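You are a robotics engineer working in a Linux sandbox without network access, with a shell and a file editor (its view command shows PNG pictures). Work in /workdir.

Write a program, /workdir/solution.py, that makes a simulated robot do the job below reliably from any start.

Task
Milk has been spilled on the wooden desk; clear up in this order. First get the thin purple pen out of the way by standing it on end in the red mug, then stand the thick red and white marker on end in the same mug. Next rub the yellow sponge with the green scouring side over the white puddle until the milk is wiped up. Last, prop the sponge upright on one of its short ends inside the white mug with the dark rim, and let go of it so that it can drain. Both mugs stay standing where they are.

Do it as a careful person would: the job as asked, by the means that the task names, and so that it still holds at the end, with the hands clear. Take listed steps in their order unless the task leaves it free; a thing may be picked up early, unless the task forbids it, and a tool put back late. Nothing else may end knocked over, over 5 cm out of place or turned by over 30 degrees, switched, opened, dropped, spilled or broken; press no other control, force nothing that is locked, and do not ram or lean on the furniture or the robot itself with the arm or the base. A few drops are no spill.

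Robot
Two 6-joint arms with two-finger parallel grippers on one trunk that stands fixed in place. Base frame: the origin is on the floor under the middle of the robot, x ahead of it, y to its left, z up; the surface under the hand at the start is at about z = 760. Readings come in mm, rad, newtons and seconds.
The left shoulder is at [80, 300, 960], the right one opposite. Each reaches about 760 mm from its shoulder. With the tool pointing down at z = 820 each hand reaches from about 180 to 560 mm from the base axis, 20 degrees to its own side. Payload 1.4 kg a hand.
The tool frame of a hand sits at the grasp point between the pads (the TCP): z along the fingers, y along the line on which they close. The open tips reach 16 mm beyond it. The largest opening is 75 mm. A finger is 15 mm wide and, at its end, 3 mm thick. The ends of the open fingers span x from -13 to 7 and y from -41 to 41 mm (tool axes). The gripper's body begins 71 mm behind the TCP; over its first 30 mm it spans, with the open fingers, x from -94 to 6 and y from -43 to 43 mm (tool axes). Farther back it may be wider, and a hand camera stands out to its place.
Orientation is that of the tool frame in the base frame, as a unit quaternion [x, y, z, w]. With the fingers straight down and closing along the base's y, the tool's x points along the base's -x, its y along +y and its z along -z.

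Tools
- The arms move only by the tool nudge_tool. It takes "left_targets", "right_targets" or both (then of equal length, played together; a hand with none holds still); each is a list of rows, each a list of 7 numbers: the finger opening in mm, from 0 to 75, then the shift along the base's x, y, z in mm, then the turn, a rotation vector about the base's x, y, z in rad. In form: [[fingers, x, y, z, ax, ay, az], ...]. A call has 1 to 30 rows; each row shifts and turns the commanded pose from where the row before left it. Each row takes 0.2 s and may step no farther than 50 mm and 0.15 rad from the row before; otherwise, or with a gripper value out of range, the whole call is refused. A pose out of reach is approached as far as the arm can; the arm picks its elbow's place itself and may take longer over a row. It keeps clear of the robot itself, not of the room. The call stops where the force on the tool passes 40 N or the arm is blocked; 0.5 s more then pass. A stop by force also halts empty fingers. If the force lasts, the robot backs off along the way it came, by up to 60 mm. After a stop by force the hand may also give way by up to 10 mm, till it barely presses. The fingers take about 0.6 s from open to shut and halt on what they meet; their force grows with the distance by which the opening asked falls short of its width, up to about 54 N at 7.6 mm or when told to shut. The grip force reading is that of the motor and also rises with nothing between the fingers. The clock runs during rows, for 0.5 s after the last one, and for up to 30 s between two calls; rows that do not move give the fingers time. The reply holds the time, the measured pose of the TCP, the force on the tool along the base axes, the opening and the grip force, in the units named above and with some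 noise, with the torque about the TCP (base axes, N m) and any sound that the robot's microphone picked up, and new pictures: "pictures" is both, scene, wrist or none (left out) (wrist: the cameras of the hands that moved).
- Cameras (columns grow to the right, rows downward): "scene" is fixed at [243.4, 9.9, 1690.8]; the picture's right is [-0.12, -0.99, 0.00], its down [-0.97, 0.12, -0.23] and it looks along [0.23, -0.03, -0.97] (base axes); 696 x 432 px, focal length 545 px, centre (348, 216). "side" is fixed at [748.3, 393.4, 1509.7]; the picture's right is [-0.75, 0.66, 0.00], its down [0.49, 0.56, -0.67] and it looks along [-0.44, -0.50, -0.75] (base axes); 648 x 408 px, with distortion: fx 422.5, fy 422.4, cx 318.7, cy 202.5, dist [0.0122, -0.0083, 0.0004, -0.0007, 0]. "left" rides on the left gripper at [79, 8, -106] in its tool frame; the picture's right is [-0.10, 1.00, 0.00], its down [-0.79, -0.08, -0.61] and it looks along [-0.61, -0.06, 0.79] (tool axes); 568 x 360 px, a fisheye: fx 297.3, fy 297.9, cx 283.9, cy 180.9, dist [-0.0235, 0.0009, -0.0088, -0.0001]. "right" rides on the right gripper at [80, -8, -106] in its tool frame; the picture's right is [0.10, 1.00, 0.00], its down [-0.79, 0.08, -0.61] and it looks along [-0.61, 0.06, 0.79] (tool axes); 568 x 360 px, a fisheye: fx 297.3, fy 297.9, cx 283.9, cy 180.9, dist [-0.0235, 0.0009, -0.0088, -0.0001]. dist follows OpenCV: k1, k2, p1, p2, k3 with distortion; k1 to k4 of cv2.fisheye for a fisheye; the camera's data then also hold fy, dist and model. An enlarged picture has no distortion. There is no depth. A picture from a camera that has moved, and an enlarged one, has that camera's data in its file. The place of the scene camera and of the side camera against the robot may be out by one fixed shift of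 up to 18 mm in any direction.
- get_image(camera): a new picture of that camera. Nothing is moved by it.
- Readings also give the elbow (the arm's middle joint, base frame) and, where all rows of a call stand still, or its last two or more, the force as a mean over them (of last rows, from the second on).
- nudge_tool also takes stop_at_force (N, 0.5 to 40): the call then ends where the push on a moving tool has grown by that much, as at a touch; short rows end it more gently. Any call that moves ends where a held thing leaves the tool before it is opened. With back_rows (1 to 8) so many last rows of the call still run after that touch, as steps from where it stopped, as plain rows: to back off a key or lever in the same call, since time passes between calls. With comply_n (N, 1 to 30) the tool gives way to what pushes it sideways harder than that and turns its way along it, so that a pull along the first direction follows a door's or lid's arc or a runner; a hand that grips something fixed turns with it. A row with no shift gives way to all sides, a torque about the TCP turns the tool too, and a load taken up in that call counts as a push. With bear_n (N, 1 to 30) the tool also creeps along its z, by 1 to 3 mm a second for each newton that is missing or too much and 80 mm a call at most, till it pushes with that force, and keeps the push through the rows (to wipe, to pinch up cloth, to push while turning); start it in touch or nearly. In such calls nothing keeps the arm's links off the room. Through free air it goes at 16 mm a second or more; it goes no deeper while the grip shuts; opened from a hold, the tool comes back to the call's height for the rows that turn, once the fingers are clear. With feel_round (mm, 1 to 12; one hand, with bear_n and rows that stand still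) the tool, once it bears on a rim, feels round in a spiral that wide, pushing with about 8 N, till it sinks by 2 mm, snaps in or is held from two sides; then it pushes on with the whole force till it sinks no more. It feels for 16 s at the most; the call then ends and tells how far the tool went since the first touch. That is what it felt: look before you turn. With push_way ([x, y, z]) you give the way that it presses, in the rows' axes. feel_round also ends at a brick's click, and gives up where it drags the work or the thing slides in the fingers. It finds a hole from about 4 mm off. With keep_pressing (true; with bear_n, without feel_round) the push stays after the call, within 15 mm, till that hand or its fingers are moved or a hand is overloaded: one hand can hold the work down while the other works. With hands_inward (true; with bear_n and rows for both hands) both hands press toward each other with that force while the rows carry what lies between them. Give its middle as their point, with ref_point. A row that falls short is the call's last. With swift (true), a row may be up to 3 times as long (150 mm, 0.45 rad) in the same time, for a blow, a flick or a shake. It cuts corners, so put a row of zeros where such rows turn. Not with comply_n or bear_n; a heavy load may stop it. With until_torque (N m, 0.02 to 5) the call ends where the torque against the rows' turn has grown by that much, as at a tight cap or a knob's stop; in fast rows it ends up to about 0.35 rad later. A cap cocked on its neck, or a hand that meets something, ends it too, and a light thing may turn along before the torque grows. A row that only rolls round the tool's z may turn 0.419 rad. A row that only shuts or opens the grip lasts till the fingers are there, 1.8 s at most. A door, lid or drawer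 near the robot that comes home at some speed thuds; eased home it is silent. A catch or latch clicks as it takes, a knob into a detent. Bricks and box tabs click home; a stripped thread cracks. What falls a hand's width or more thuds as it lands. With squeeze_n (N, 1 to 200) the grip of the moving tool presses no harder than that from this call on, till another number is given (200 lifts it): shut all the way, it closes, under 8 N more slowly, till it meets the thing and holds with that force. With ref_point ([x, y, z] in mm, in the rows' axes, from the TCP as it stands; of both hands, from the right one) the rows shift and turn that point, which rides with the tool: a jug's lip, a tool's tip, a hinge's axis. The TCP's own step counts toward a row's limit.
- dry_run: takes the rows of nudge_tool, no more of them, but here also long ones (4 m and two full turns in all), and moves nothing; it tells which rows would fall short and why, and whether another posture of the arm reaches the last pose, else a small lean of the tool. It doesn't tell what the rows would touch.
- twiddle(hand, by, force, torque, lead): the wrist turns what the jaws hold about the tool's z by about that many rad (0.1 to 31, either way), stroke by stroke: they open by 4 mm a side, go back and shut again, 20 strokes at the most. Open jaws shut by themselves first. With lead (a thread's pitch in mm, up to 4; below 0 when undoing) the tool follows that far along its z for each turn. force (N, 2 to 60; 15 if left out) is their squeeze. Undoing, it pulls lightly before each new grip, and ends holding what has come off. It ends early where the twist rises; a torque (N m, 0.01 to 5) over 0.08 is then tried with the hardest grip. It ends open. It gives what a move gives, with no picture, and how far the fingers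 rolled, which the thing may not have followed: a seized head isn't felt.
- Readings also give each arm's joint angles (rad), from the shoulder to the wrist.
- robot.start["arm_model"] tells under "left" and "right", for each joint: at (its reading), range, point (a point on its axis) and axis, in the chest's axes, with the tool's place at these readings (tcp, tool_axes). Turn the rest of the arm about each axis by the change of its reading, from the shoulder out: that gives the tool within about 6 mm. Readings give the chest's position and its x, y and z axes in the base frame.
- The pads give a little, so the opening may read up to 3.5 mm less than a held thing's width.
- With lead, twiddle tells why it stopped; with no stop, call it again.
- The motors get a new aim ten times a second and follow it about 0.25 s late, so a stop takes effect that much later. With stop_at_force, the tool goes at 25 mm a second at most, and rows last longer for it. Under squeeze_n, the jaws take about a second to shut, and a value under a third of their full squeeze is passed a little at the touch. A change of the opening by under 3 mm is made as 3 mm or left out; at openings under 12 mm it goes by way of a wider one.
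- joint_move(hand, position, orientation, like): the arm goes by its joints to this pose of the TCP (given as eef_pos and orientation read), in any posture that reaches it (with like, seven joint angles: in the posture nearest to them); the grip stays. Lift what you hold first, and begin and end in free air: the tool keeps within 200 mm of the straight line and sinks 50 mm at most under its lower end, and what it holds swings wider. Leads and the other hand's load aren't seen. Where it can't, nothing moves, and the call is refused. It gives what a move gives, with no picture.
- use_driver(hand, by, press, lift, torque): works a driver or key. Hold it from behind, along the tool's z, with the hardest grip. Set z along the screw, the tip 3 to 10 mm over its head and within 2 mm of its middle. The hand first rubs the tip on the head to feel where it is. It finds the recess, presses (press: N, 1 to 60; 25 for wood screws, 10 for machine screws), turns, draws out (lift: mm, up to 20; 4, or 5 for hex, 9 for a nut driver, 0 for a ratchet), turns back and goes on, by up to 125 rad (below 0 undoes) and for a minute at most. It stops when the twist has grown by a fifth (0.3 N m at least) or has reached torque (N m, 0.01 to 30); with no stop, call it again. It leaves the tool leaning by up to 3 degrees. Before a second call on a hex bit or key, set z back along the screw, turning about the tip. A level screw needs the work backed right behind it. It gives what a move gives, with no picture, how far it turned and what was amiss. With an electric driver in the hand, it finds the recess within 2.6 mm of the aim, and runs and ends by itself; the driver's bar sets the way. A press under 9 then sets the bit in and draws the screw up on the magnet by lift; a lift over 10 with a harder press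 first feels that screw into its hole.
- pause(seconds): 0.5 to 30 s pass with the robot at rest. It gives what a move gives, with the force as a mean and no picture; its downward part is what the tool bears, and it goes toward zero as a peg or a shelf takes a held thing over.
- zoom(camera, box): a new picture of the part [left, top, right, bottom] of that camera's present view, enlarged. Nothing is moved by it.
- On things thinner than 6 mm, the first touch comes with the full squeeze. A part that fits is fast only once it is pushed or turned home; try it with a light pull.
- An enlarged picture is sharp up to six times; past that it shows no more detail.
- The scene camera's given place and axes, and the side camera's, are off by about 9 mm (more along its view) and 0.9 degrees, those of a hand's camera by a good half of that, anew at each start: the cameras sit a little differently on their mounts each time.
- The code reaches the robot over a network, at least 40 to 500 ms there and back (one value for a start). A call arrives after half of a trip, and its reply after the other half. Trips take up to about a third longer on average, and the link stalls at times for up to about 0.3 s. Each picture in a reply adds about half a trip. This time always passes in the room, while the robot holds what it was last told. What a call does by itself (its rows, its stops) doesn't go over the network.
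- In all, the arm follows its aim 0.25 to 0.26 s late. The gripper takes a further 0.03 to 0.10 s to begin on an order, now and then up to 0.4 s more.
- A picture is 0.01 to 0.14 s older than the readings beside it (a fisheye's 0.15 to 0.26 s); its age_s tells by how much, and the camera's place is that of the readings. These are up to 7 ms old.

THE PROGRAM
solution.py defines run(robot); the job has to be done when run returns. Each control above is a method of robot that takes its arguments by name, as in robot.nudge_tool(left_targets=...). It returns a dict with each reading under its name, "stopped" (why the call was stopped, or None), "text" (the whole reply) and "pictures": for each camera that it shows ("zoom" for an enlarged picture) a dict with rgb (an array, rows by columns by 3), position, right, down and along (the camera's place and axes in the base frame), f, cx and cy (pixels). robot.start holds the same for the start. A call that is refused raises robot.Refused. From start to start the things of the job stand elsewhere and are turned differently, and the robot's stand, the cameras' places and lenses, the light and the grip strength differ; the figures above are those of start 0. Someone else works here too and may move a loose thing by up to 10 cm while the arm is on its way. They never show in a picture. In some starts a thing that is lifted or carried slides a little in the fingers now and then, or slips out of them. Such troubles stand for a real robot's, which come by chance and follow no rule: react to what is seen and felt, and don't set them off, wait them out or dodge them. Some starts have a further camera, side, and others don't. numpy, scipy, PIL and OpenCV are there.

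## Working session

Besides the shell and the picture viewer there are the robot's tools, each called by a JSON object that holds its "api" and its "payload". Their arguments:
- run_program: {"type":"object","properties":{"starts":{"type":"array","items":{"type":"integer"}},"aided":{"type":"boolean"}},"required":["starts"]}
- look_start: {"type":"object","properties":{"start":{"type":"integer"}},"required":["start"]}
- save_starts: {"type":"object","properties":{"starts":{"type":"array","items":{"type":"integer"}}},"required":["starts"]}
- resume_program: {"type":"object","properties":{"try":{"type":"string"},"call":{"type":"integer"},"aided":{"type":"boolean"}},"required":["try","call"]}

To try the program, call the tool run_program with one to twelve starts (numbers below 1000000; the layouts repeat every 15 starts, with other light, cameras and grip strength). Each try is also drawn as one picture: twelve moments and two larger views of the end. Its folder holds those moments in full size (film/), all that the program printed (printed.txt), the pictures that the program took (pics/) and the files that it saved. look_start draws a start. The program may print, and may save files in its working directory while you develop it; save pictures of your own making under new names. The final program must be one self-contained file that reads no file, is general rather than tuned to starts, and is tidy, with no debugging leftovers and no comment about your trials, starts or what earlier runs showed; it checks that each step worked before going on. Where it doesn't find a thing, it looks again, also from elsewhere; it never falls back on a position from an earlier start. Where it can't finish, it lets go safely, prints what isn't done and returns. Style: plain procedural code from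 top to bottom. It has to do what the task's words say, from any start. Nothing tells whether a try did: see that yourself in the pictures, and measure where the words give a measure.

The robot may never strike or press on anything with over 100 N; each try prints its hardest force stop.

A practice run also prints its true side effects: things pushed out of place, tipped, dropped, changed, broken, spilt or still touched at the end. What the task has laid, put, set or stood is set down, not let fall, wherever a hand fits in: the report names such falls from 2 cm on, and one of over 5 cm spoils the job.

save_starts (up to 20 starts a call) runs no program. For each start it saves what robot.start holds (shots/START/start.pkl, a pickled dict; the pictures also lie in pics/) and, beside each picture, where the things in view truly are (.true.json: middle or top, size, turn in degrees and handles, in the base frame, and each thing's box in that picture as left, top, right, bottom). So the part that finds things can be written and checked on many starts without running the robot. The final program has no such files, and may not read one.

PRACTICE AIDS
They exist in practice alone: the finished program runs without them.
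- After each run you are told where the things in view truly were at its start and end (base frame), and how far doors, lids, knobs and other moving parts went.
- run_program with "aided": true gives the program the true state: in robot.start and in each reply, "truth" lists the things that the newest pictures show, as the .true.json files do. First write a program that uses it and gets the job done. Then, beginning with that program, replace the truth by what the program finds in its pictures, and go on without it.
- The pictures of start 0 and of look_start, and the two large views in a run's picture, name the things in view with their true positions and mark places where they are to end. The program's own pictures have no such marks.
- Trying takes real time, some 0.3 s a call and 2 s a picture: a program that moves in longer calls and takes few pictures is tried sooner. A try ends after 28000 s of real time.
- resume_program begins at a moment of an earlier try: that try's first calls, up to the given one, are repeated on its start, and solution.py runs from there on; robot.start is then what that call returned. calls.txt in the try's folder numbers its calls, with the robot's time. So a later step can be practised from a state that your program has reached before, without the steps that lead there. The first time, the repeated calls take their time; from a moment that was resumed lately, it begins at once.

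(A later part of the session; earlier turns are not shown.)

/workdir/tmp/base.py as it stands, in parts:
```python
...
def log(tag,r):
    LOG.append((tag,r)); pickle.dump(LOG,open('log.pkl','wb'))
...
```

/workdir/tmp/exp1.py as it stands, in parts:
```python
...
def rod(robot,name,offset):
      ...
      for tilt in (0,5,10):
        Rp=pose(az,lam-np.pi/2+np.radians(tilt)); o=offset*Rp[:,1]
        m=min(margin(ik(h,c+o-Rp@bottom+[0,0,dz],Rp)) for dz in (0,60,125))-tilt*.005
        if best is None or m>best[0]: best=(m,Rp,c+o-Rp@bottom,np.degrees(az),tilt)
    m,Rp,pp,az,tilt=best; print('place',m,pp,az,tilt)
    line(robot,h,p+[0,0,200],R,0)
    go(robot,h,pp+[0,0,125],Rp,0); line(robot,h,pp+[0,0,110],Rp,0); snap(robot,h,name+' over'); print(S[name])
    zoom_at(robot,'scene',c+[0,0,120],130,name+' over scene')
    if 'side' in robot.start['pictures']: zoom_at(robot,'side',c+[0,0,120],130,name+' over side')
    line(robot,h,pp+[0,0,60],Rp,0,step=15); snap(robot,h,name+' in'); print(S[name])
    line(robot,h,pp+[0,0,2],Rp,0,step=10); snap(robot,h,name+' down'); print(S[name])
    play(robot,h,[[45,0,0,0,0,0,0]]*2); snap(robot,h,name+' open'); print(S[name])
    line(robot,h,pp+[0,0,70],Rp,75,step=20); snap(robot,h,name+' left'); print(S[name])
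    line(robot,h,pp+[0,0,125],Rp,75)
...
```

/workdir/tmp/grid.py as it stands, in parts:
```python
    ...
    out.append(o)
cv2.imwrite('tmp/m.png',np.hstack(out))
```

{"api": "run_program", "payload": {"starts": [0,3], "aided": true}}

```text
start 0: the program ran to its end; ended at 63 s after 67 calls; force stops 0; side effects: sponge was laid on the spill, not wiped over it; picture: runs/004_start0/film.png
truly, at the start (base frame, mm): pen middle [545.0, 30.0, 765.0], turned 0.0 degrees; mug middle [579.0, 118.0, 807.0], turned 12.0 degrees; marker pen middle [448.0, 143.0, 769.0], turned -116.0 degrees; sponge middle [603.0, -89.0, 776.0]; enamel mug middle [529.0, -210.0, 800.0], turned 41.0 degrees; dust cloth middle [537.0, -396.0, 761.0], its own corners [[433.0, -496.0, 761.0], [631.0, -500.0, 762.0], [635.0, -302.0, 762.0], [441.0, -297.0, 762.0]], 100% lying open; step six button middle [613.0, 316.0, 800.0], slid to -0.0 (shut 0.0, open 3.0); step seven button middle [613.0, 280.0, 800.0], slid to -0.0 (shut 0.0, open 3.0); step five button middle [613.0, 352.0, 800.0], slid to -0.0 (shut 0.0, open 3.0); step eight button middle [613.0, 244.0, 800.0], slid to -0.0 (shut 0.0, open 3.0); step four button middle [613.0, 388.0, 800.0], slid to -0.0 (shut 0.0, open 3.0); step three button middle [613.0, 424.0, 800.0], slid to -0.0 (shut 0.0, open 3.0); step two button middle [613.0, 460.0, 800.0], slid to -0.0 (shut 0.0, open 3.0); tap tempo button middle [669.0, 370.0, 808.0], slid to -0.0 (shut 0.0, open 3.0); pattern clear button middle [669.0, 420.0, 808.0], slid to -0.0 (shut 0.0, open 3.0); drum machine middle [675.0, 370.0, 790.0], turned -90.0 degrees
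truly, at the end (base frame, mm): pen middle [571.0, 96.0, 829.0], turned 113.0 degrees; mug middle [579.0, 118.0, 807.0], turned 12.0 degrees; marker pen middle [545.0, 106.0, 834.0], turned -95.0 degrees; sponge middle [603.0, -89.0, 776.0]; enamel mug middle [529.0, -210.0, 800.0], turned 41.0 degrees; dust cloth middle [537.0, -396.0, 761.0], its own corners [[433.0, -496.0, 761.0], [631.0, -500.0, 762.0], [635.0, -302.0, 762.0], [441.0, -297.0, 762.0]], 100% lying open; step five button middle [613.0, 352.0, 800.0], slid to -0.0 (shut 0.0, open 3.0); step six button middle [613.0, 316.0, 800.0], slid to -0.0 (shut 0.0, open 3.0); step four button middle [613.0, 388.0, 800.0], slid to -0.0 (shut 0.0, open 3.0); step seven button middle [613.0, 280.0, 800.0], slid to -0.0 (shut 0.0, open 3.0); step three button middle [613.0, 424.0, 800.0], slid to -0.0 (shut 0.0, open 3.0); step eight button middle [613.0, 244.0, 800.0], slid to -0.0 (shut 0.0, open 3.0); step two button middle [613.0, 460.0, 800.0], slid to -0.0 (shut 0.0, open 3.0); step one button middle [613.0, 496.0, 800.0], slid to -0.0 (shut 0.0, open 3.0); tap tempo button middle [669.0, 370.0, 808.0], slid to -0.0 (shut 0.0, open 3.0); pattern clear button middle [669.0, 420.0, 808.0], slid to -0.0 (shut 0.0, open 3.0)
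truly, parts that move: step six button slides from 0 (shut) to 3 (open) mm: -0 at the start, -0 to -0 on the way, -0 at the end; step seven button slides from 0 (shut) to 3 (open) mm: -0 at the start, -0 to -0 on the way, -0 at the end; step five button slides from 0 (shut) to 3 (open) mm: -0 at the start, -0 to -0 on the way, -0 at the end; step eight button slides from 0 (shut) to 3 (open) mm: -0 at the start, -0 to -0 on the way, -0 at the end; step four button slides from 0 (shut) to 3 (open) mm: -0 at the start, -0 to -0 on the way, -0 at the end; step three button slides from 0 (shut) to 3 (open) mm: -0 at the start, -0 to -0 on the way, -0 at the end; step two button slides from 0 (shut) to 3 (open) mm: -0 at the start, -0 to -0 on the way, -0 at the end; tap tempo button slides from 0 (shut) to 3 (open) mm: -0 at the start, -0 to -0 on the way, -0 at the end
] [-0.2 -1.5 -0.3] F [-3.9, 2.9, 5.0] o 18.6 20.6 q [0.66 0.85 1.46 0.95 2.18 1.82]
line left 45.4 None [415.  102.4 887.3] err [ -8.6   9.5 -19.2] [ 1.9  2.4 -0.1] F [4.8, -4.8, -1.7] o 18.6 26.7 q [0.65 0.69 1.3  1.34 2.17 1.81]
{'name': 'marker pen', 'centre': [438.0, 154.0, 878.0], 'size': [135.0, 20.0, 18.0], 'yaw': -119.0, 'tilt': 22, 'foot_top_z': [866.0, 891.0]}
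in hand [-8.19152044e-01  1.29287935e-17  5.73576436e-01] [-9.66412812e+01 -1.34577849e-14  7.68832275e+01]
place 0.2690178611676439 [544.81443304 120.26151105 893.26231072] 95.0 0
line left 46.8 None [433.7  88.1 944.1] err [ 10.1  -4.8 -32.4] [-1.7 -2.  -0.1] F [-1.6, 2.6, -2.9] o 18.6 26.6 q [0.65 0.67 1.09 1.47 2.17 1.81]
go left 50.2 None [ 533.5  126.1 1023.4] err [-11.3   5.8   5.1] [ 1.1  0.1 -2.3] F [-11.9, -3.1, -2.8] o 18.6 26.4 q [0.03 0.78 0.97 1.28 0.64 1.7 ]
line left 51.0 None [ 547.3  122.8 1000.8] err [ 2.5  2.5 -2.5] [-0.1 -0.1 -0. ] F [0.4, 0.2, 0.9] o 18.6 26.5 q [0.04 0.8  1.06 1.11 0.62 1.78]
{'name': 'marker pen', 'centre': [548.0, 109.0, 944.0], 'size': [135.0, 20.0, 18.0], 'yaw': 19.0, 'tilt': 92, 'foot_top_z': [875.0, 1012.0]}
line left 52.9 None [544.9 119.5 955.7] err [ 0.1 -0.8  2.4] [-0.3 -0.4 -0.1] F [2.2, 1.3, 0.9] o 18.6 26.6 q [0.04 0.81 1.22 0.92 0.62 1.79]
{'name': 'marker pen', 'centre': [546.0, 108.0, 899.0], 'size': [135.0, 20.0, 18.0], 'yaw': 22.0, 'tilt': 92, 'foot_top_z': [830.0, 967.0]}
line left 55.1 None [546.  119.9 901.3] err [ 1.2 -0.4  6. ] [-0.3 -0.5  0.1] F [-3.5, 0.0, 2.1] o 18.6 26.7 q [0.04 0.88 1.31 0.75 0.62 1.79]
{'name': 'marker pen', 'centre': [548.0, 107.0, 845.0], 'size': [135.0, 20.0, 18.0], 'yaw': 23.0, 'tilt': 92, 'foot_top_z': [777.0, 913.0]}
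{'name': 'marker pen', 'centre': [545.0, 106.0, 835.0], 'size': [135.0, 20.0, 18.0], 'yaw': -86.0, 'tilt': 90, 'foot_top_z': [767.0, 902.0]}
line left 58.0 None [542.6 119.9 947.5] err [ -2.2  -0.4 -15.8] [-0.1  1.9 -0. ] F [2.4, 0.6, -2.4] o 74.5 0.1 q [0.04 0.83 1.22 0.95 0.62 1.79]
{'name': 'marker pen', 'centre': [545.0, 106.0, 834.0], 'size': [135.0, 20.0, 18.0], 'yaw': -95.0, 'tilt': 90, 'foot_top_z': [767.0, 902.0]}
line left 59.2 None [ 545.4  120.8 1020.7] err [0.6 0.5 2.4] [-0.1 -0.5  0. ] F [-6.5, -0.2, -2.3] o 74.5 0.0 q [0.04 0.78 1.02 1.16 0.62 1.79]
park left 62.6 None [291.6 348.1 967.5]  F [4.5, 1.3, 2.1] o 74.5 0.2 q [-0.21  0.04  1.84  1.27  1.57 -0.02]
park right 62.6 None [ 288.1 -350.   959.3]  F [-0.2, -1.3, -2.3] o 75.1 0.1 q [-0.21  0.03  1.88  1.24  1.57 -0.01]

start 3: the program ran to its end; ended at 92 s after 67 calls; force stops 0; side effects: sponge was laid on the spill, not wiped over it; picture: runs/004_start3/film.png
truly, at the start (base frame, mm): pen middle [476.0, 31.0, 765.0], turned 16.0 degrees; mug middle [548.0, 120.0, 807.0], turned 0.0 degrees; marker pen middle [408.0, 232.0, 769.0], turned 35.0 degrees; sponge middle [540.0, -60.0, 776.0]; enamel mug middle [498.0, -202.0, 800.0], turned 120.0 degrees; dust cloth middle [487.0, -396.0, 761.0], its own corners [[383.0, -496.0, 761.0], [581.0, -500.0, 762.0], [585.0, -302.0, 762.0], [391.0, -297.0, 762.0]], 100% lying open; step six button middle [563.0, 316.0, 800.0], slid to -0.0 (shut 0.0, open 3.0); step seven button middle [563.0, 280.0, 800.0], slid to -0.0 (shut 0.0, open 3.0); step five button middle [563.0, 352.0, 800.0], slid to -0.0 (shut 0.0, open 3.0); step eight button middle [563.0, 244.0, 800.0], slid to -0.0 (shut 0.0, open 3.0); step four button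 middle [563.0, 388.0, 800.0], slid to -0.0 (shut 0.0, open 3.0); step three button middle [563.0, 424.0, 800.0], slid to -0.0 (shut 0.0, open 3.0); tap tempo button middle [619.0, 370.0, 808.0], slid to -0.0 (shut 0.0, open 3.0); step two button middle [563.0, 460.0, 800.0], slid to -0.0 (shut 0.0, open 3.0); pattern clear button middle [619.0, 420.0, 808.0], slid to -0.0 (shut 0.0, open 3.0); drum machine middle [625.0, 370.0, 790.0], turned -90.0 degrees
truly, at the end (base frame, mm): pen middle [547.0, 109.0, 829.0], turned 126.0 degrees; mug middle [548.0, 120.0, 807.0], turned 0.0 degrees; marker pen middle [424.0, 295.0, 769.0], turned 41.0 degrees; sponge middle [540.0, -60.0, 776.0]; enamel mug middle [498.0, -202.0, 800.0], turned 120.0 degrees; dust cloth middle [487.0, -396.0, 761.0], its own corners [[383.0, -496.0, 761.0], [581.0, -500.0, 762.0], [585.0, -302.0, 762.0], [391.0, -297.0, 762.0]], 100% lying open; step five button middle [563.0, 352.0, 800.0], slid to -0.0 (shut 0.0, open 3.0); step six button middle [563.0, 316.0, 800.0], slid to -0.0 (shut 0.0, open 3.0); step four button middle [563.0, 388.0, 800.0], slid to -0.0 (shut 0.0, open 3.0); step seven button middle [563.0, 280.0, 800.0], slid to -0.0 (shut 0.0, open 3.0); step three button middle [563.0, 424.0, 800.0], slid to -0.0 (shut 0.0, open 3.0); step eight button middle [563.0, 244.0, 800.0], slid to -0.0 (shut 0.0, open 3.0); step two button middle [563.0, 460.0, 800.0], slid to -0.0 (shut 0.0, open 3.0); step one button middle [563.0, 496.0, 800.0], slid to -0.0 (shut 0.0, open 3.0); tap tempo button middle [619.0, 370.0, 808.0], slid to -0.0 (shut 0.0, open 3.0); pattern clear button middle [619.0, 420.0, 808.0], slid to -0.0 (shut 0.0, open 3.0)
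truly, parts that move: step six button slides from 0 (shut) to 3 (open) mm: -0 at the start, -0 to -0 on the way, -0 at the end; step seven button slides from 0 (shut) to 3 (open) mm: -0 at the start, -0 to -0 on the way, -0 at the end; step five button slides from 0 (shut) to 3 (open) mm: -0 at the start, -0 to -0 on the way, -0 at the end; step eight button slides from 0 (shut) to 3 (open) mm: -0 at the start, -0 to -0 on the way, -0 at the end; step four button slides from 0 (shut) to 3 (open) mm: -0 at the start, -0 to -0 on the way, -0 at the end; step three button slides from 0 (shut) to 3 (open) mm: -0 at the start, -0 to -0 on the way, -0 at the end; tap tempo button slides from 0 (shut) to 3 (open) mm: -0 at the start, -0 to -0 on the way, -0 at the end; step two button slides from 0 (shut) to 3 (open) mm: -0 at the start, -0 to -0 on the way, -0 at the end
781.7] err [ 6.2 -6.4  5.2] [-1.8 -2.  -0.1] F [-0.4, -0.7, 5.1] o 0.0 27.5 q [0.49 0.33 2.38 0.08 2.09 1.02]
line left 67.5 None [349.9 208.7 894.2] err [-12.4   8.7 -12.3] [ 1.4  3.2 -0.1] F [0.7, 1.0, -2.4] o 0.0 28.2 q [0.48 0.04 2.16 0.69 2.1  1.  ]
{'name': 'marker pen', 'centre': [424.0, 295.0, 769.0], 'size': [135.0, 20.0, 18.0], 'yaw': 41.0, 'tilt': 0, 'foot_top_z': [760.0, 778.0]}
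in hand [-8.19152044e-01  6.32765467e-17  5.73576436e-01] [-9.66412812e+01  5.22056631e-14  7.68832275e+01]
place 0.2870601447616674 [513.39923745 126.21183318 893.26231072] 95.0 0
line left 69.5 None [362.7 201.4 975.8] err [ 0.4  1.4 -0.7] [ 0.3 -0.2  0.3] F [-2.0, 3.3, -3.5] o 0.0 27.6 q [ 0.48 -0.03  1.9   0.96  2.11  1.02]
go left 73.5 None [ 513.9  122.4 1025.4] err [ 0.5 -3.8  7.1] [ 1.2 -0.6  0.1] F [3.5, 0.5, 1.9] o 0.0 27.4 q [0.04 0.62 1.24 1.09 0.64 1.79]
line left 74.8 None [ 514.1  125.1 1003.5] err [ 0.7 -1.1  0.2] [ 0.1  0.1 -0.1] F [5.1, 0.2, 1.9] o 0.0 27.4 q [0.03 0.64 1.31 1.02 0.62 1.78]
{'name': 'marker pen', 'centre': [424.0, 295.0, 769.0], 'size': [135.0, 20.0, 18.0], 'yaw': 41.0, 'tilt': 0, 'foot_top_z': [760.0, 778.0]}
line left 78.4 None [514.4 127.6 954.6] err [1.  1.4 1.3] [-0.2  0.   0.1] F [4.8, 0.2, 1.7] o 0.0 27.2 q [0.02 0.69 1.43 0.86 0.62 1.77]
{'name': 'marker pen', 'centre': [424.0, 295.0, 769.0], 'size': [135.0, 20.0, 18.0], 'yaw': 41.0, 'tilt': 0, 'foot_top_z': [760.0, 778.0]}
line left 81.1 None [514.3 127.7 897.3] err [0.9 1.5 2. ] [-0.2 -0.2  0. ] F [0.5, -0.5, 3.0] o 0.0 28.0 q [0.03 0.78 1.52 0.67 0.62 1.77]
{'name': 'marker pen', 'centre': [424.0, 295.0, 769.0], 'size': [135.0, 20.0, 18.0], 'yaw': 41.0, 'tilt': 0, 'foot_top_z': [760.0, 778.0]}
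{'name': 'marker pen', 'centre': [424.0, 295.0, 769.0], 'size': [135.0, 20.0, 18.0], 'yaw': 41.0, 'tilt': 0, 'foot_top_z': [760.0, 778.0]}
line left 85.6 None [510.8 128.1 948.8] err [ -2.6   1.9 -14.5] [-0.2  1.7 -0. ] F [-0.1, -0.4, -2.2] o 74.9 0.0 q [0.02 0.7  1.44 0.88 0.62 1.77]
{'name': 'marker pen', 'centre': [424.0, 295.0, 769.0], 'size': [135.0, 20.0, 18.0], 'yaw': 41.0, 'tilt': 0, 'foot_top_z': [760.0, 778.0]}
line left 87.6 None [ 518.3  125.  1020. ] err [ 4.9 -1.2  1.7] [-0.2 -0.4  0.3] F [-1.1, -0.4, -3.0] o 74.9 0.0 q [0.03 0.64 1.25 1.07 0.62 1.78]
park left 91.3 None [291.4 346.6 968.7]  F [3.9, 0.3, 0.7] o 74.9 0.1 q [-0.2   0.03  1.84  1.27  1.56 -0.01]
park right 91.3 None [ 289.2 -350.5  959.8]  F [1.4, 1.1, 0.8] o 75.0 0.1 q [-0.22  0.03  1.88  1.24  1.57 -0.02]
```

```bash
cd /workdir; cut -c1-200 runs/004_start0/printed.txt | head -48; echo; grep -E "^(down|up|bear|shut)" runs/004_start3/printed.txt | cut -c1-200
cat > tmp/lm.py <<'E'
import sys,cv2,numpy as np,pickle
# lm.py run cols H [from to]
L=pickle.load(open(f'runs/{sys.argv[1]}/log.pkl','rb'));cols,H=int(sys.argv[2]),int(sys.argv[3])
idx=eval('list(np.r_['+sys.argv[4]+'])') if len(sys.argv)>4 else range(len(L))
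ims=[]
for i in idx:
    if i>=len(L): continue
    tag,r=L[i]
    if tag=='start' or not r.get('pictures'): continue
    im=list(r['pictures'].values())[0]['rgb'][:,:,::-1];s=H/im.shape[0];im=cv2.resize(im,None,fx=s,fy=s,interpolation=cv2.INTER_AREA if s<1 else cv2.INTER_CUBIC)[:H].copy()
    cv2.putText(im,f'{i} {tag}',(4,H-6),0,.5,(0,255,0),1);ims.append(im)
W=int(H*1.62)
ims=[np.pad(i[:,:W],((0,H-i.shape[0]),(0,max(0,W-i.shape[1])),(0,0))) for i in ims]
while len(ims)%cols: ims.append(np.zeros_like(ims[0]))
cv2.imwrite('tmp/m.png',np.vstack([np.hstack(ims[i:i+cols]) for i in range(0,len(ims),cols)]))
E
python3 tmp/lm.py 004_start0 3 360 1:16
```

```text
<class 'list'>
park left 1.5 None [290.5 351.7 961.4]  F [4.3, 1.0, 1.0] o 75.1 0.2 q [-0.22  0.04  1.86  1.25  1.57 -0.02]
park right 1.5 None [ 292.1 -350.8  957.5]  F [1.0, 2.1, 1.3] o 75.1 0.0 q [-0.21  0.04  1.88  1.22  1.57 -0.01]
pick 1.2925025872704656 [491.73768928  30.         776.54789133] [1. 0. 0.]
go left 4.6 None [487.2  31.3 909. ] err [-4.5  1.3  2.5] [-0.1 -0.  -0.3] F [-7.6, 7.0, -1.0] o 75.1 0.1 q [0.63 0.6  1.38 0.64 1.91 0.53]
line left 5.8 None [499.   25.4 840.4] err [ 7.3 -4.6  3.9] [-0.6 -0.6  0. ] F [-4.6, 3.2, 1.2] o 45.1 0.1 q [0.62 0.72 1.47 0.42 1.91 0.54]
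line left 6.8 None [488.3  30.1 795.6] err [-3.4  0.1 -2.9] [ 0.1  0.3 -0.1] F [-4.9, 5.0, 1.4] o 45.1 0.0 q [0.63 0.77 1.57 0.29 1.92 0.54]
down left 7.7 None [488.7  30.7 794.5] err [-3.   0.7 18. ] [0.1 0.3 0. ] F [-1.8, 0.5, 0.9] o 45.1 0.0 q [0.63 0.78 1.57 0.29 1.92 0.54]
down left 8.5 None [488.8  30.6 790.8] err [-2.9  0.6 14.3] [0.1 0.3 0. ] F [-3.1, 2.0, 3.4] o 44.8 0.1 q [0.63 0.78 1.57 0.28 1.92 0.54]
down left 9.3 None [489.   30.9 790.5] err [-2.7  0.9 14. ] [0.2 0.3 0.1] F [-4.0, 1.8, 5.0] o 44.8 0.0 q [0.63 0.78 1.57 0.28 1.92 0.54]
down left 10.2 None [488.8  30.3 790.3] err [-2.9  0.3 13.8] [0.1 0.3 0. ] F [-3.2, 1.8, 6.7] o 44.8 0.1 q [0.63 0.78 1.57 0.28 1.92 0.54]
down left 11.0 None [488.9  30.5 789.9] err [-2.8  0.5 13.4] [0.2 0.2 0.1] F [-2.8, 1.9, 7.9] o 44.8 0.0 q [0.63 0.78 1.57 0.28 1.92 0.54]
down left 11.8 None [488.7  30.1 789.3] err [-3.   0.1 12.8] [0.2 0.2 0.1] F [-5.6, 4.4, 10.6] o 44.8 0.1 q [0.63 0.79 1.57 0.28 1.92 0.54]
down left 12.6 None [488.6  30.  789. ] err [-3.1  0.  12.5] [ 0.4  0.2 -0. ] F [-5.6, 3.6, 11.6] o 44.8 0.1 q [0.63 0.79 1.57 0.28 1.92 0.54]
down left 13.4 None [488.4  29.7 788.4] err [-3.3 -0.3 11.9] [0.4 0.1 0.1] F [-6.6, 4.8, 12.9] o 44.8 0.0 q [0.63 0.79 1.57 0.27 1.92 0.54]
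up left 14.2 None [489.1  30.7 788.9] err [-2.6  0.7 12.4] [ 0.4  0.1 -0. ] F [-7.1, 4.5, 11.9] o 44.8 0.0 q [0.63 0.79 1.57 0.28 1.92 0.54]
shut left 17.0 None [495.2  20.9 788. ] err [ 3.5 -9.1 11.5] [-1.4 -1.5 -0.4] F [-6.2, 2.5, 8.4] o 7.6 37.9 q [0.64 0.8  1.57 0.22 1.91 0.54]
line left 18.5 None [480.8  39.8 871.9] err [-10.9   9.8 -34.6] [2.2 3.  0.2] F [-0.9, 0.8, -2.3] o 7.6 38.2 q [0.62 0.65 1.43 0.61 1.92 0.54]
{'name': 'pen', 'centre': [531.0, 52.0, 846.0], 'size': [130.0, 9.0, 11.0], 'yaw': -3.0, 'tilt': 13, 'foot_top_z': [836.0, 856.0]}
in hand [-0.81915204  0.          0.57357644] [-90.25121523   0.          77.29195352]
place 0.289495299660917 [559.40873054 125.55362599 888.26231072] 95.0 0
line left 19.9 None [493.3  32.9 979.6] err [1.6 2.9 3.1] [-0.1 -0.4  0.3] F [-1.3, 2.1, -2.9] o 7.6 38.2 q [0.62 0.61 1.09 0.92 1.92 0.54]
go left 23.7 None [ 561.7  123.1 1018.4] err [ 2.3 -2.5  5.1] [ 1.1 -0.3  0. ] F [7.9, 1.0, 1.1] o 7.6 38.0 q [0.04 0.88 0.83 1.26 0.64 1.78]
line left 24.6 None [558.8 125.2 987.2] err [ -0.6  -0.4 -11.1] [0.2 1.8 0. ] F [13.9, 2.1, 1.0] o 7.6 38.3 q [0.03 0.89 0.95 1.18 0.62 1.77]
{'name': 'pen', 'centre': [556.0, 112.0, 922.0], 'size': [130.0, 9.0, 11.0], 'yaw': 131.0, 'tilt': 84, 'foot_top_z': [857.0, 988.0]}
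line left 26.2 None [559.9 126.7 950.8] err [0.5 1.1 2.5] [ 0.1 -0.1  0.2] F [6.1, 0.8, -0.4] o 7.6 38.2 q [0.03 0.89 1.1  0.99 0.62 1.77]
{'name': 'pen', 'centre': [560.0, 114.0, 887.0], 'size': [130.0, 9.0, 11.0], 'yaw': 120.0, 'tilt': 84, 'foot_top_z': [821.0, 952.0]}
line left 28.4 None [561.1 125.8 904.1] err [ 1.7  0.2 13.8] [-0.3 -2.  -0.2] F [1.1, 0.5, 2.1] o 7.6 38.3 q [0.03 0.94 1.2  0.81 0.61 1.76]
{'name': 'pen', 'centre': [563.0, 113.0, 842.0], 'size': [130.0, 9.0, 11.0], 'yaw': 105.0, 'tilt': 85, 'foot_top_z': [776.0, 907.0]}
{'name': 'pen', 'centre': [571.0, 96.0, 829.0], 'size': [130.0, 9.0, 11.0], 'yaw': 113.0, 'tilt': 70, 'foot_top_z': [766.0, 892.0]}
line left 31.1 None [556.2 126.3 943.5] err [ -3.2   0.7 -14.8] [-0.2  1.7 -0.2] F [-0.8, -1.2, -3.0] o 74.5 0.0 q [0.03 0.9  1.1  1.01 0.61 1.76]
{'name': 'pen', 'centre': [571.0, 96.0, 829.0], 'size': [130.0, 9.0, 11.0], 'yaw': 113.0, 'tilt': 70, 'foot_top_z': [766.0, 892.0]}
line left 32.3 None [ 560.5  126.4 1023. ] err [1.1 0.8 9.7] [-0.4 -1.1  0.1] F [-10.9, -1.7, -2.2] o 74.5 0.1 q [0.03 0.86 0.87 1.23 0.61 1.77]
pick 0.2858536944223555 [423.5554119   92.88116712 776.54789133] [0.43837115 0.89879405 0.        ]
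go left 35.5 None [424.5  90.8 903.1] err [ 0.9 -2.1 -3.4] [-0.1  0.7  0.2] F [8.0, -7.7, 1.7] o 74.5 0.2 q [0.66 0.7  1.21 1.38 2.16 1.82]
line left 36.8 None [423.2  89.8 847.7] err [-0.4 -3.1 11.2] [-0.7 -1.1 -0.1] F [-2.3, 3.7, 1.8] o 54.5 0.0 q [0.66 0.71 1.41 1.14 2.17 1.82]
line left 38.0 None [424.5  91.3 796.5] err [ 0.9 -1.6 -2. ] [ 0.4 -0.2 -0.1] F [-1.4, 0.4, 1.8] o 46.7 0.0 q [0.66 0.82 1.45 1.02 2.17 1.82]
bear left 41.1 None [425.6  90.3 778.4] err [ 2.  -2.6  1.9] [ 0.3 -0.4 -0.2] F [-1.6, -0.2, 6.5] o 46.4 0.2 q [0.66 0.85 1.46 0.97 2.17 1.82]
time: 41.1
left_eef_pos: [425.6, 90.3, 778.4]
left_orientation: [-0.504, 0.808, 0.159, 0.259]
left_contact_force: [-1.6, -0.2, 6.5]
left_mean force: [-1.48, 0.69, 4.13]
left_torque: [-0.04, 0.04, 0.01]
left_opening: 46.4
left_grip_force: 0.2
left_joint angles: [0.661, 0.85, 0.0, 1.464, 0.969, 2.173, 1.822]
left_elbow: [232.0, 166.1, 1134.1]

down left 11.2 None [426.5  15.4 792.9] err [ 1.7 -0.9 16.4] [-0.  -0.2  0.1] F [0.4, -0.6, 2.6] o 45.0 0.1 q [0.77 0.72 1.66 0.43 2.09 0.96]
down left 12.3 None [426.1  15.9 787.9] err [ 1.3 -0.4 11.4] [-0.  -0.2  0.1] F [-0.9, 0.5, 2.8] o 45.0 0.1 q [0.77 0.73 1.66 0.42 2.09 0.96]
down left 13.4 None [426.2  15.8 785.6] err [ 1.4 -0.5  9.1] [ 0.1 -0.1  0.2] F [-2.3, 1.6, 3.5] o 45.0 0.0 q [0.77 0.73 1.66 0.41 2.09 0.96]
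down left 14.6 None [425.7  14.8 785.5] err [ 0.9 -1.5  9. ] [ 0.  -0.1  0. ] F [0.2, -1.2, 5.5] o 44.8 0.1 q [0.78 0.73 1.66 0.41 2.1  0.96]
down left 15.7 None [426.4  15.7 784.8] err [ 1.6 -0.6  8.3] [ 0.  -0.1  0. ] F [-0.9, -1.8, 8.8] o 44.8 0.1 q [0.77 0.74 1.66 0.41 2.1  0.96]
down left 16.8 None [425.7  15.  784.7] err [ 0.9 -1.3  8.2] [ 0.  -0.3  0. ] F [-0.5, -0.1, 9.1] o 44.8 0.0 q [0.78 0.74 1.66 0.41 2.1  0.96]
down left 17.9 None [426.   15.3 784.4] err [ 1.2 -1.   7.9] [ 0.2 -0.3 -0. ] F [-2.9, 1.6, 10.5] o 44.6 0.0 q [0.78 0.74 1.66 0.4  2.1  0.96]
down left 19.0 None [426.1  15.3 784.2] err [ 1.3 -1.   7.7] [ 0.5 -0.7 -0.1] F [-4.0, 1.2, 12.6] o 44.6 0.1 q [0.78 0.74 1.67 0.4  2.11 0.96]
up left 20.1 None [426.2  15.5 784.5] err [ 1.4 -0.8  8. ] [ 0.6 -0.8 -0.2] F [-4.0, 1.8, 11.3] o 44.6 0.0 q [0.78 0.74 1.67 0.4  2.11 0.96]
shut left 23.9 None [433.1   3.7 784. ] err [  8.3 -12.6   7.5] [-2.4 -2.7 -0.2] F [-2.2, -0.7, 5.3] o 7.7 33.5 q [0.78 0.74 1.68 0.33 2.1  0.96]
bear left 61.3 None [361.4 199.5 781.8] err [-0.9 -0.5  5.3] [-0.5 -0.3  0.2] F [-2.3, 0.1, 8.6] o 43.5 0.2 q [0.49 0.32 2.38 0.12 2.1  1.02]
shut left 65.0 None [368.5 193.6 781.7] err [ 6.2 -6.4  5.2] [-1.8 -2.  -0.1] F [-0.4, -0.7, 5.1] o 0.0 27.5 q [0.49 0.33 2.38 0.08 2.09 1.02]
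```

View /workdir/tmp/m.png

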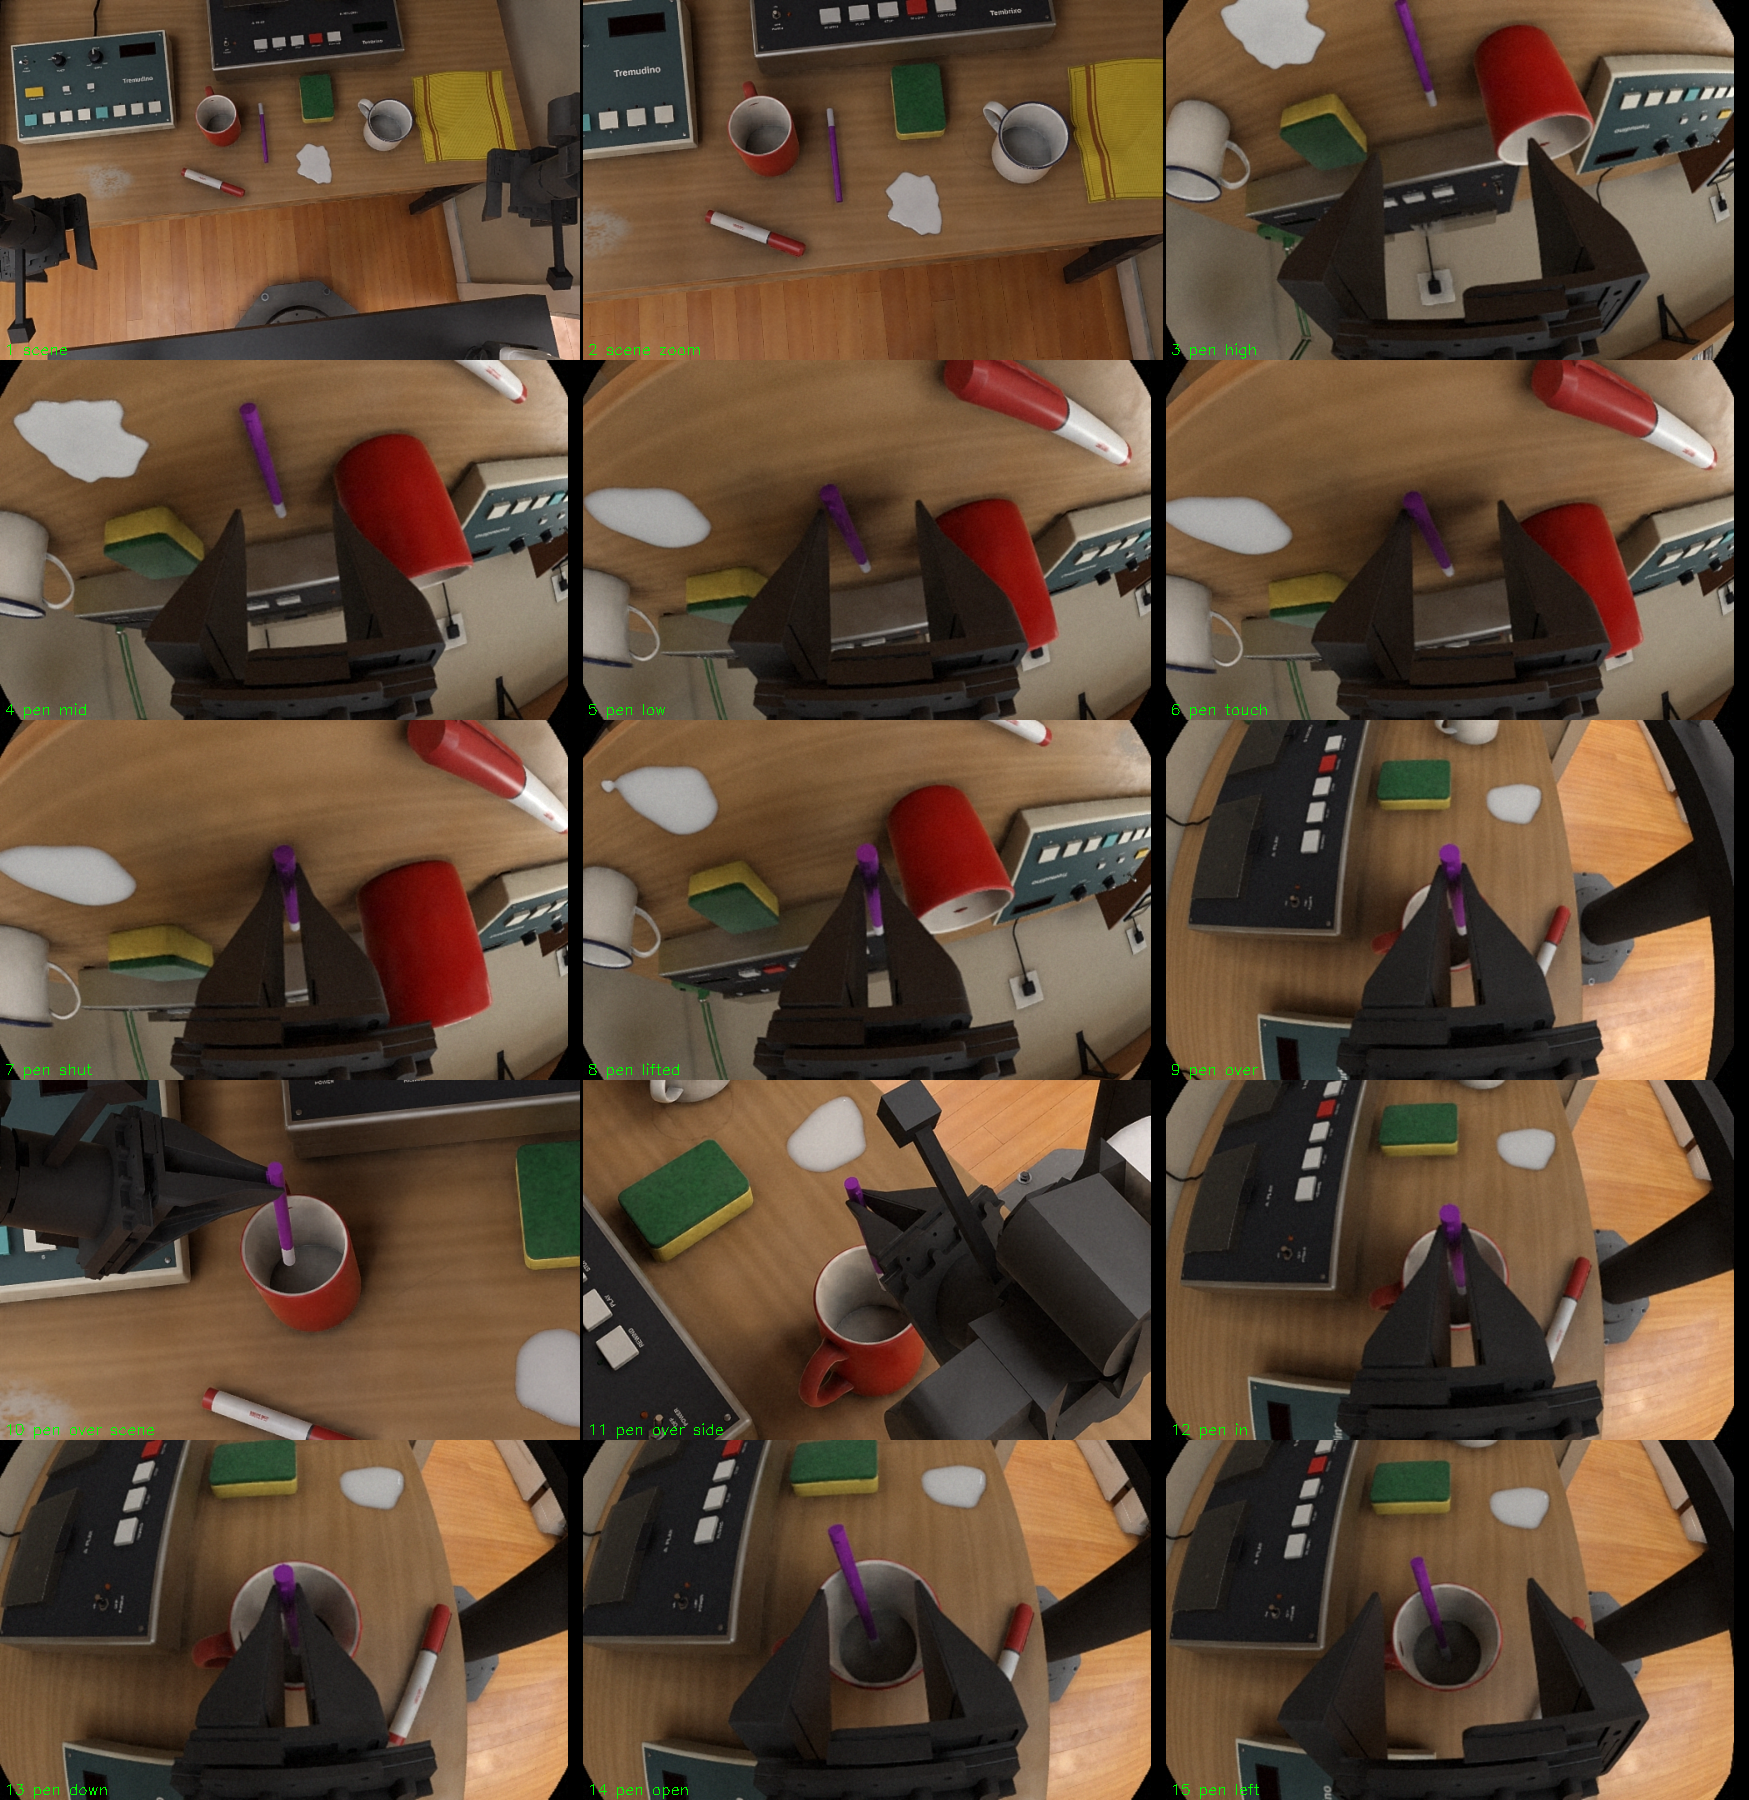

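```bash
cd /workdir; python3 tmp/lm.py 004_start0 3 330 16:31; cp tmp/m.png tmp/m1.png;  python3 tmp/lm.py 004_start3 3 330 2:7,8,9,13,15:21,29; python3 - <<'E'
import pickle
for s in ('004_start0','004_start3'):
  for tag,r in pickle.load(open(f'runs/{s}/log.pkl','rb')):
    print(tag,r['time'],[(t['name'],t['centre']) for t in r.get('truth',[]) if t['name']=='marker pen']) if s[-1]=='3' else 0
E
```

```text
start 0.0 [('marker pen', [408.0, 232.0, 769.0])]
scene 1.5 [('marker pen', [408.0, 232.0, 769.0])]
scene zoom 1.5 [('marker pen', [408.0, 232.0, 769.0])]
pen high 5.9 [('marker pen', [408.0, 232.0, 769.0])]
pen mid 7.8 [('marker pen', [408.0, 232.0, 769.0])]
pen low 9.5 [('marker pen', [408.0, 232.0, 769.0])]
pen touch 20.1 [('marker pen', [408.0, 232.0, 769.0])]
pen shut 23.9 [('marker pen', [408.0, 232.0, 769.0])]
pen lifted 26.4 [('marker pen', [408.0, 232.0, 769.0])]
pen over 34.8 [('marker pen', [408.0, 232.0, 769.0])]
pen over scene 34.8 [('marker pen', [408.0, 232.0, 769.0])]
pen over side 34.8 [('marker pen', [408.0, 232.0, 769.0])]
pen in 38.3 [('marker pen', [408.0, 232.0, 769.0])]
pen down 41.3 [('marker pen', [408.0, 232.0, 769.0])]
pen open 43.4 [('marker pen', [408.0, 232.0, 769.0])]
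pen left 45.7 [('marker pen', [408.0, 232.0, 769.0])]
marker pen high 53.2 [('marker pen', [408.0, 232.0, 769.0])]
marker pen mid 55.6 [('marker pen', [424.0, 295.0, 769.0])]
marker pen low 57.4 [('marker pen', [424.0, 295.0, 769.0])]
marker pen touch 61.3 [('marker pen', [424.0, 295.0, 769.0])]
marker pen shut 65.0 [('marker pen', [424.0, 295.0, 769.0])]
marker pen lifted 67.5 [('marker pen', [424.0, 295.0, 769.0])]
marker pen over 74.8 [('marker pen', [424.0, 295.0, 769.0])]
marker pen over scene 74.8 [('marker pen', [424.0, 295.0, 769.0])]
marker pen over side 74.8 [('marker pen', [424.0, 295.0, 769.0])]
marker pen in 78.4 [('marker pen', [424.0, 295.0, 769.0])]
marker pen down 81.1 [('marker pen', [424.0, 295.0, 769.0])]
marker pen open 83.3 [('marker pen', [424.0, 295.0, 769.0])]
marker pen left 85.6 [('marker pen', [424.0, 295.0, 769.0])]
scene zoom end 91.3 [('marker pen', [424.0, 295.0, 769.0])]
```

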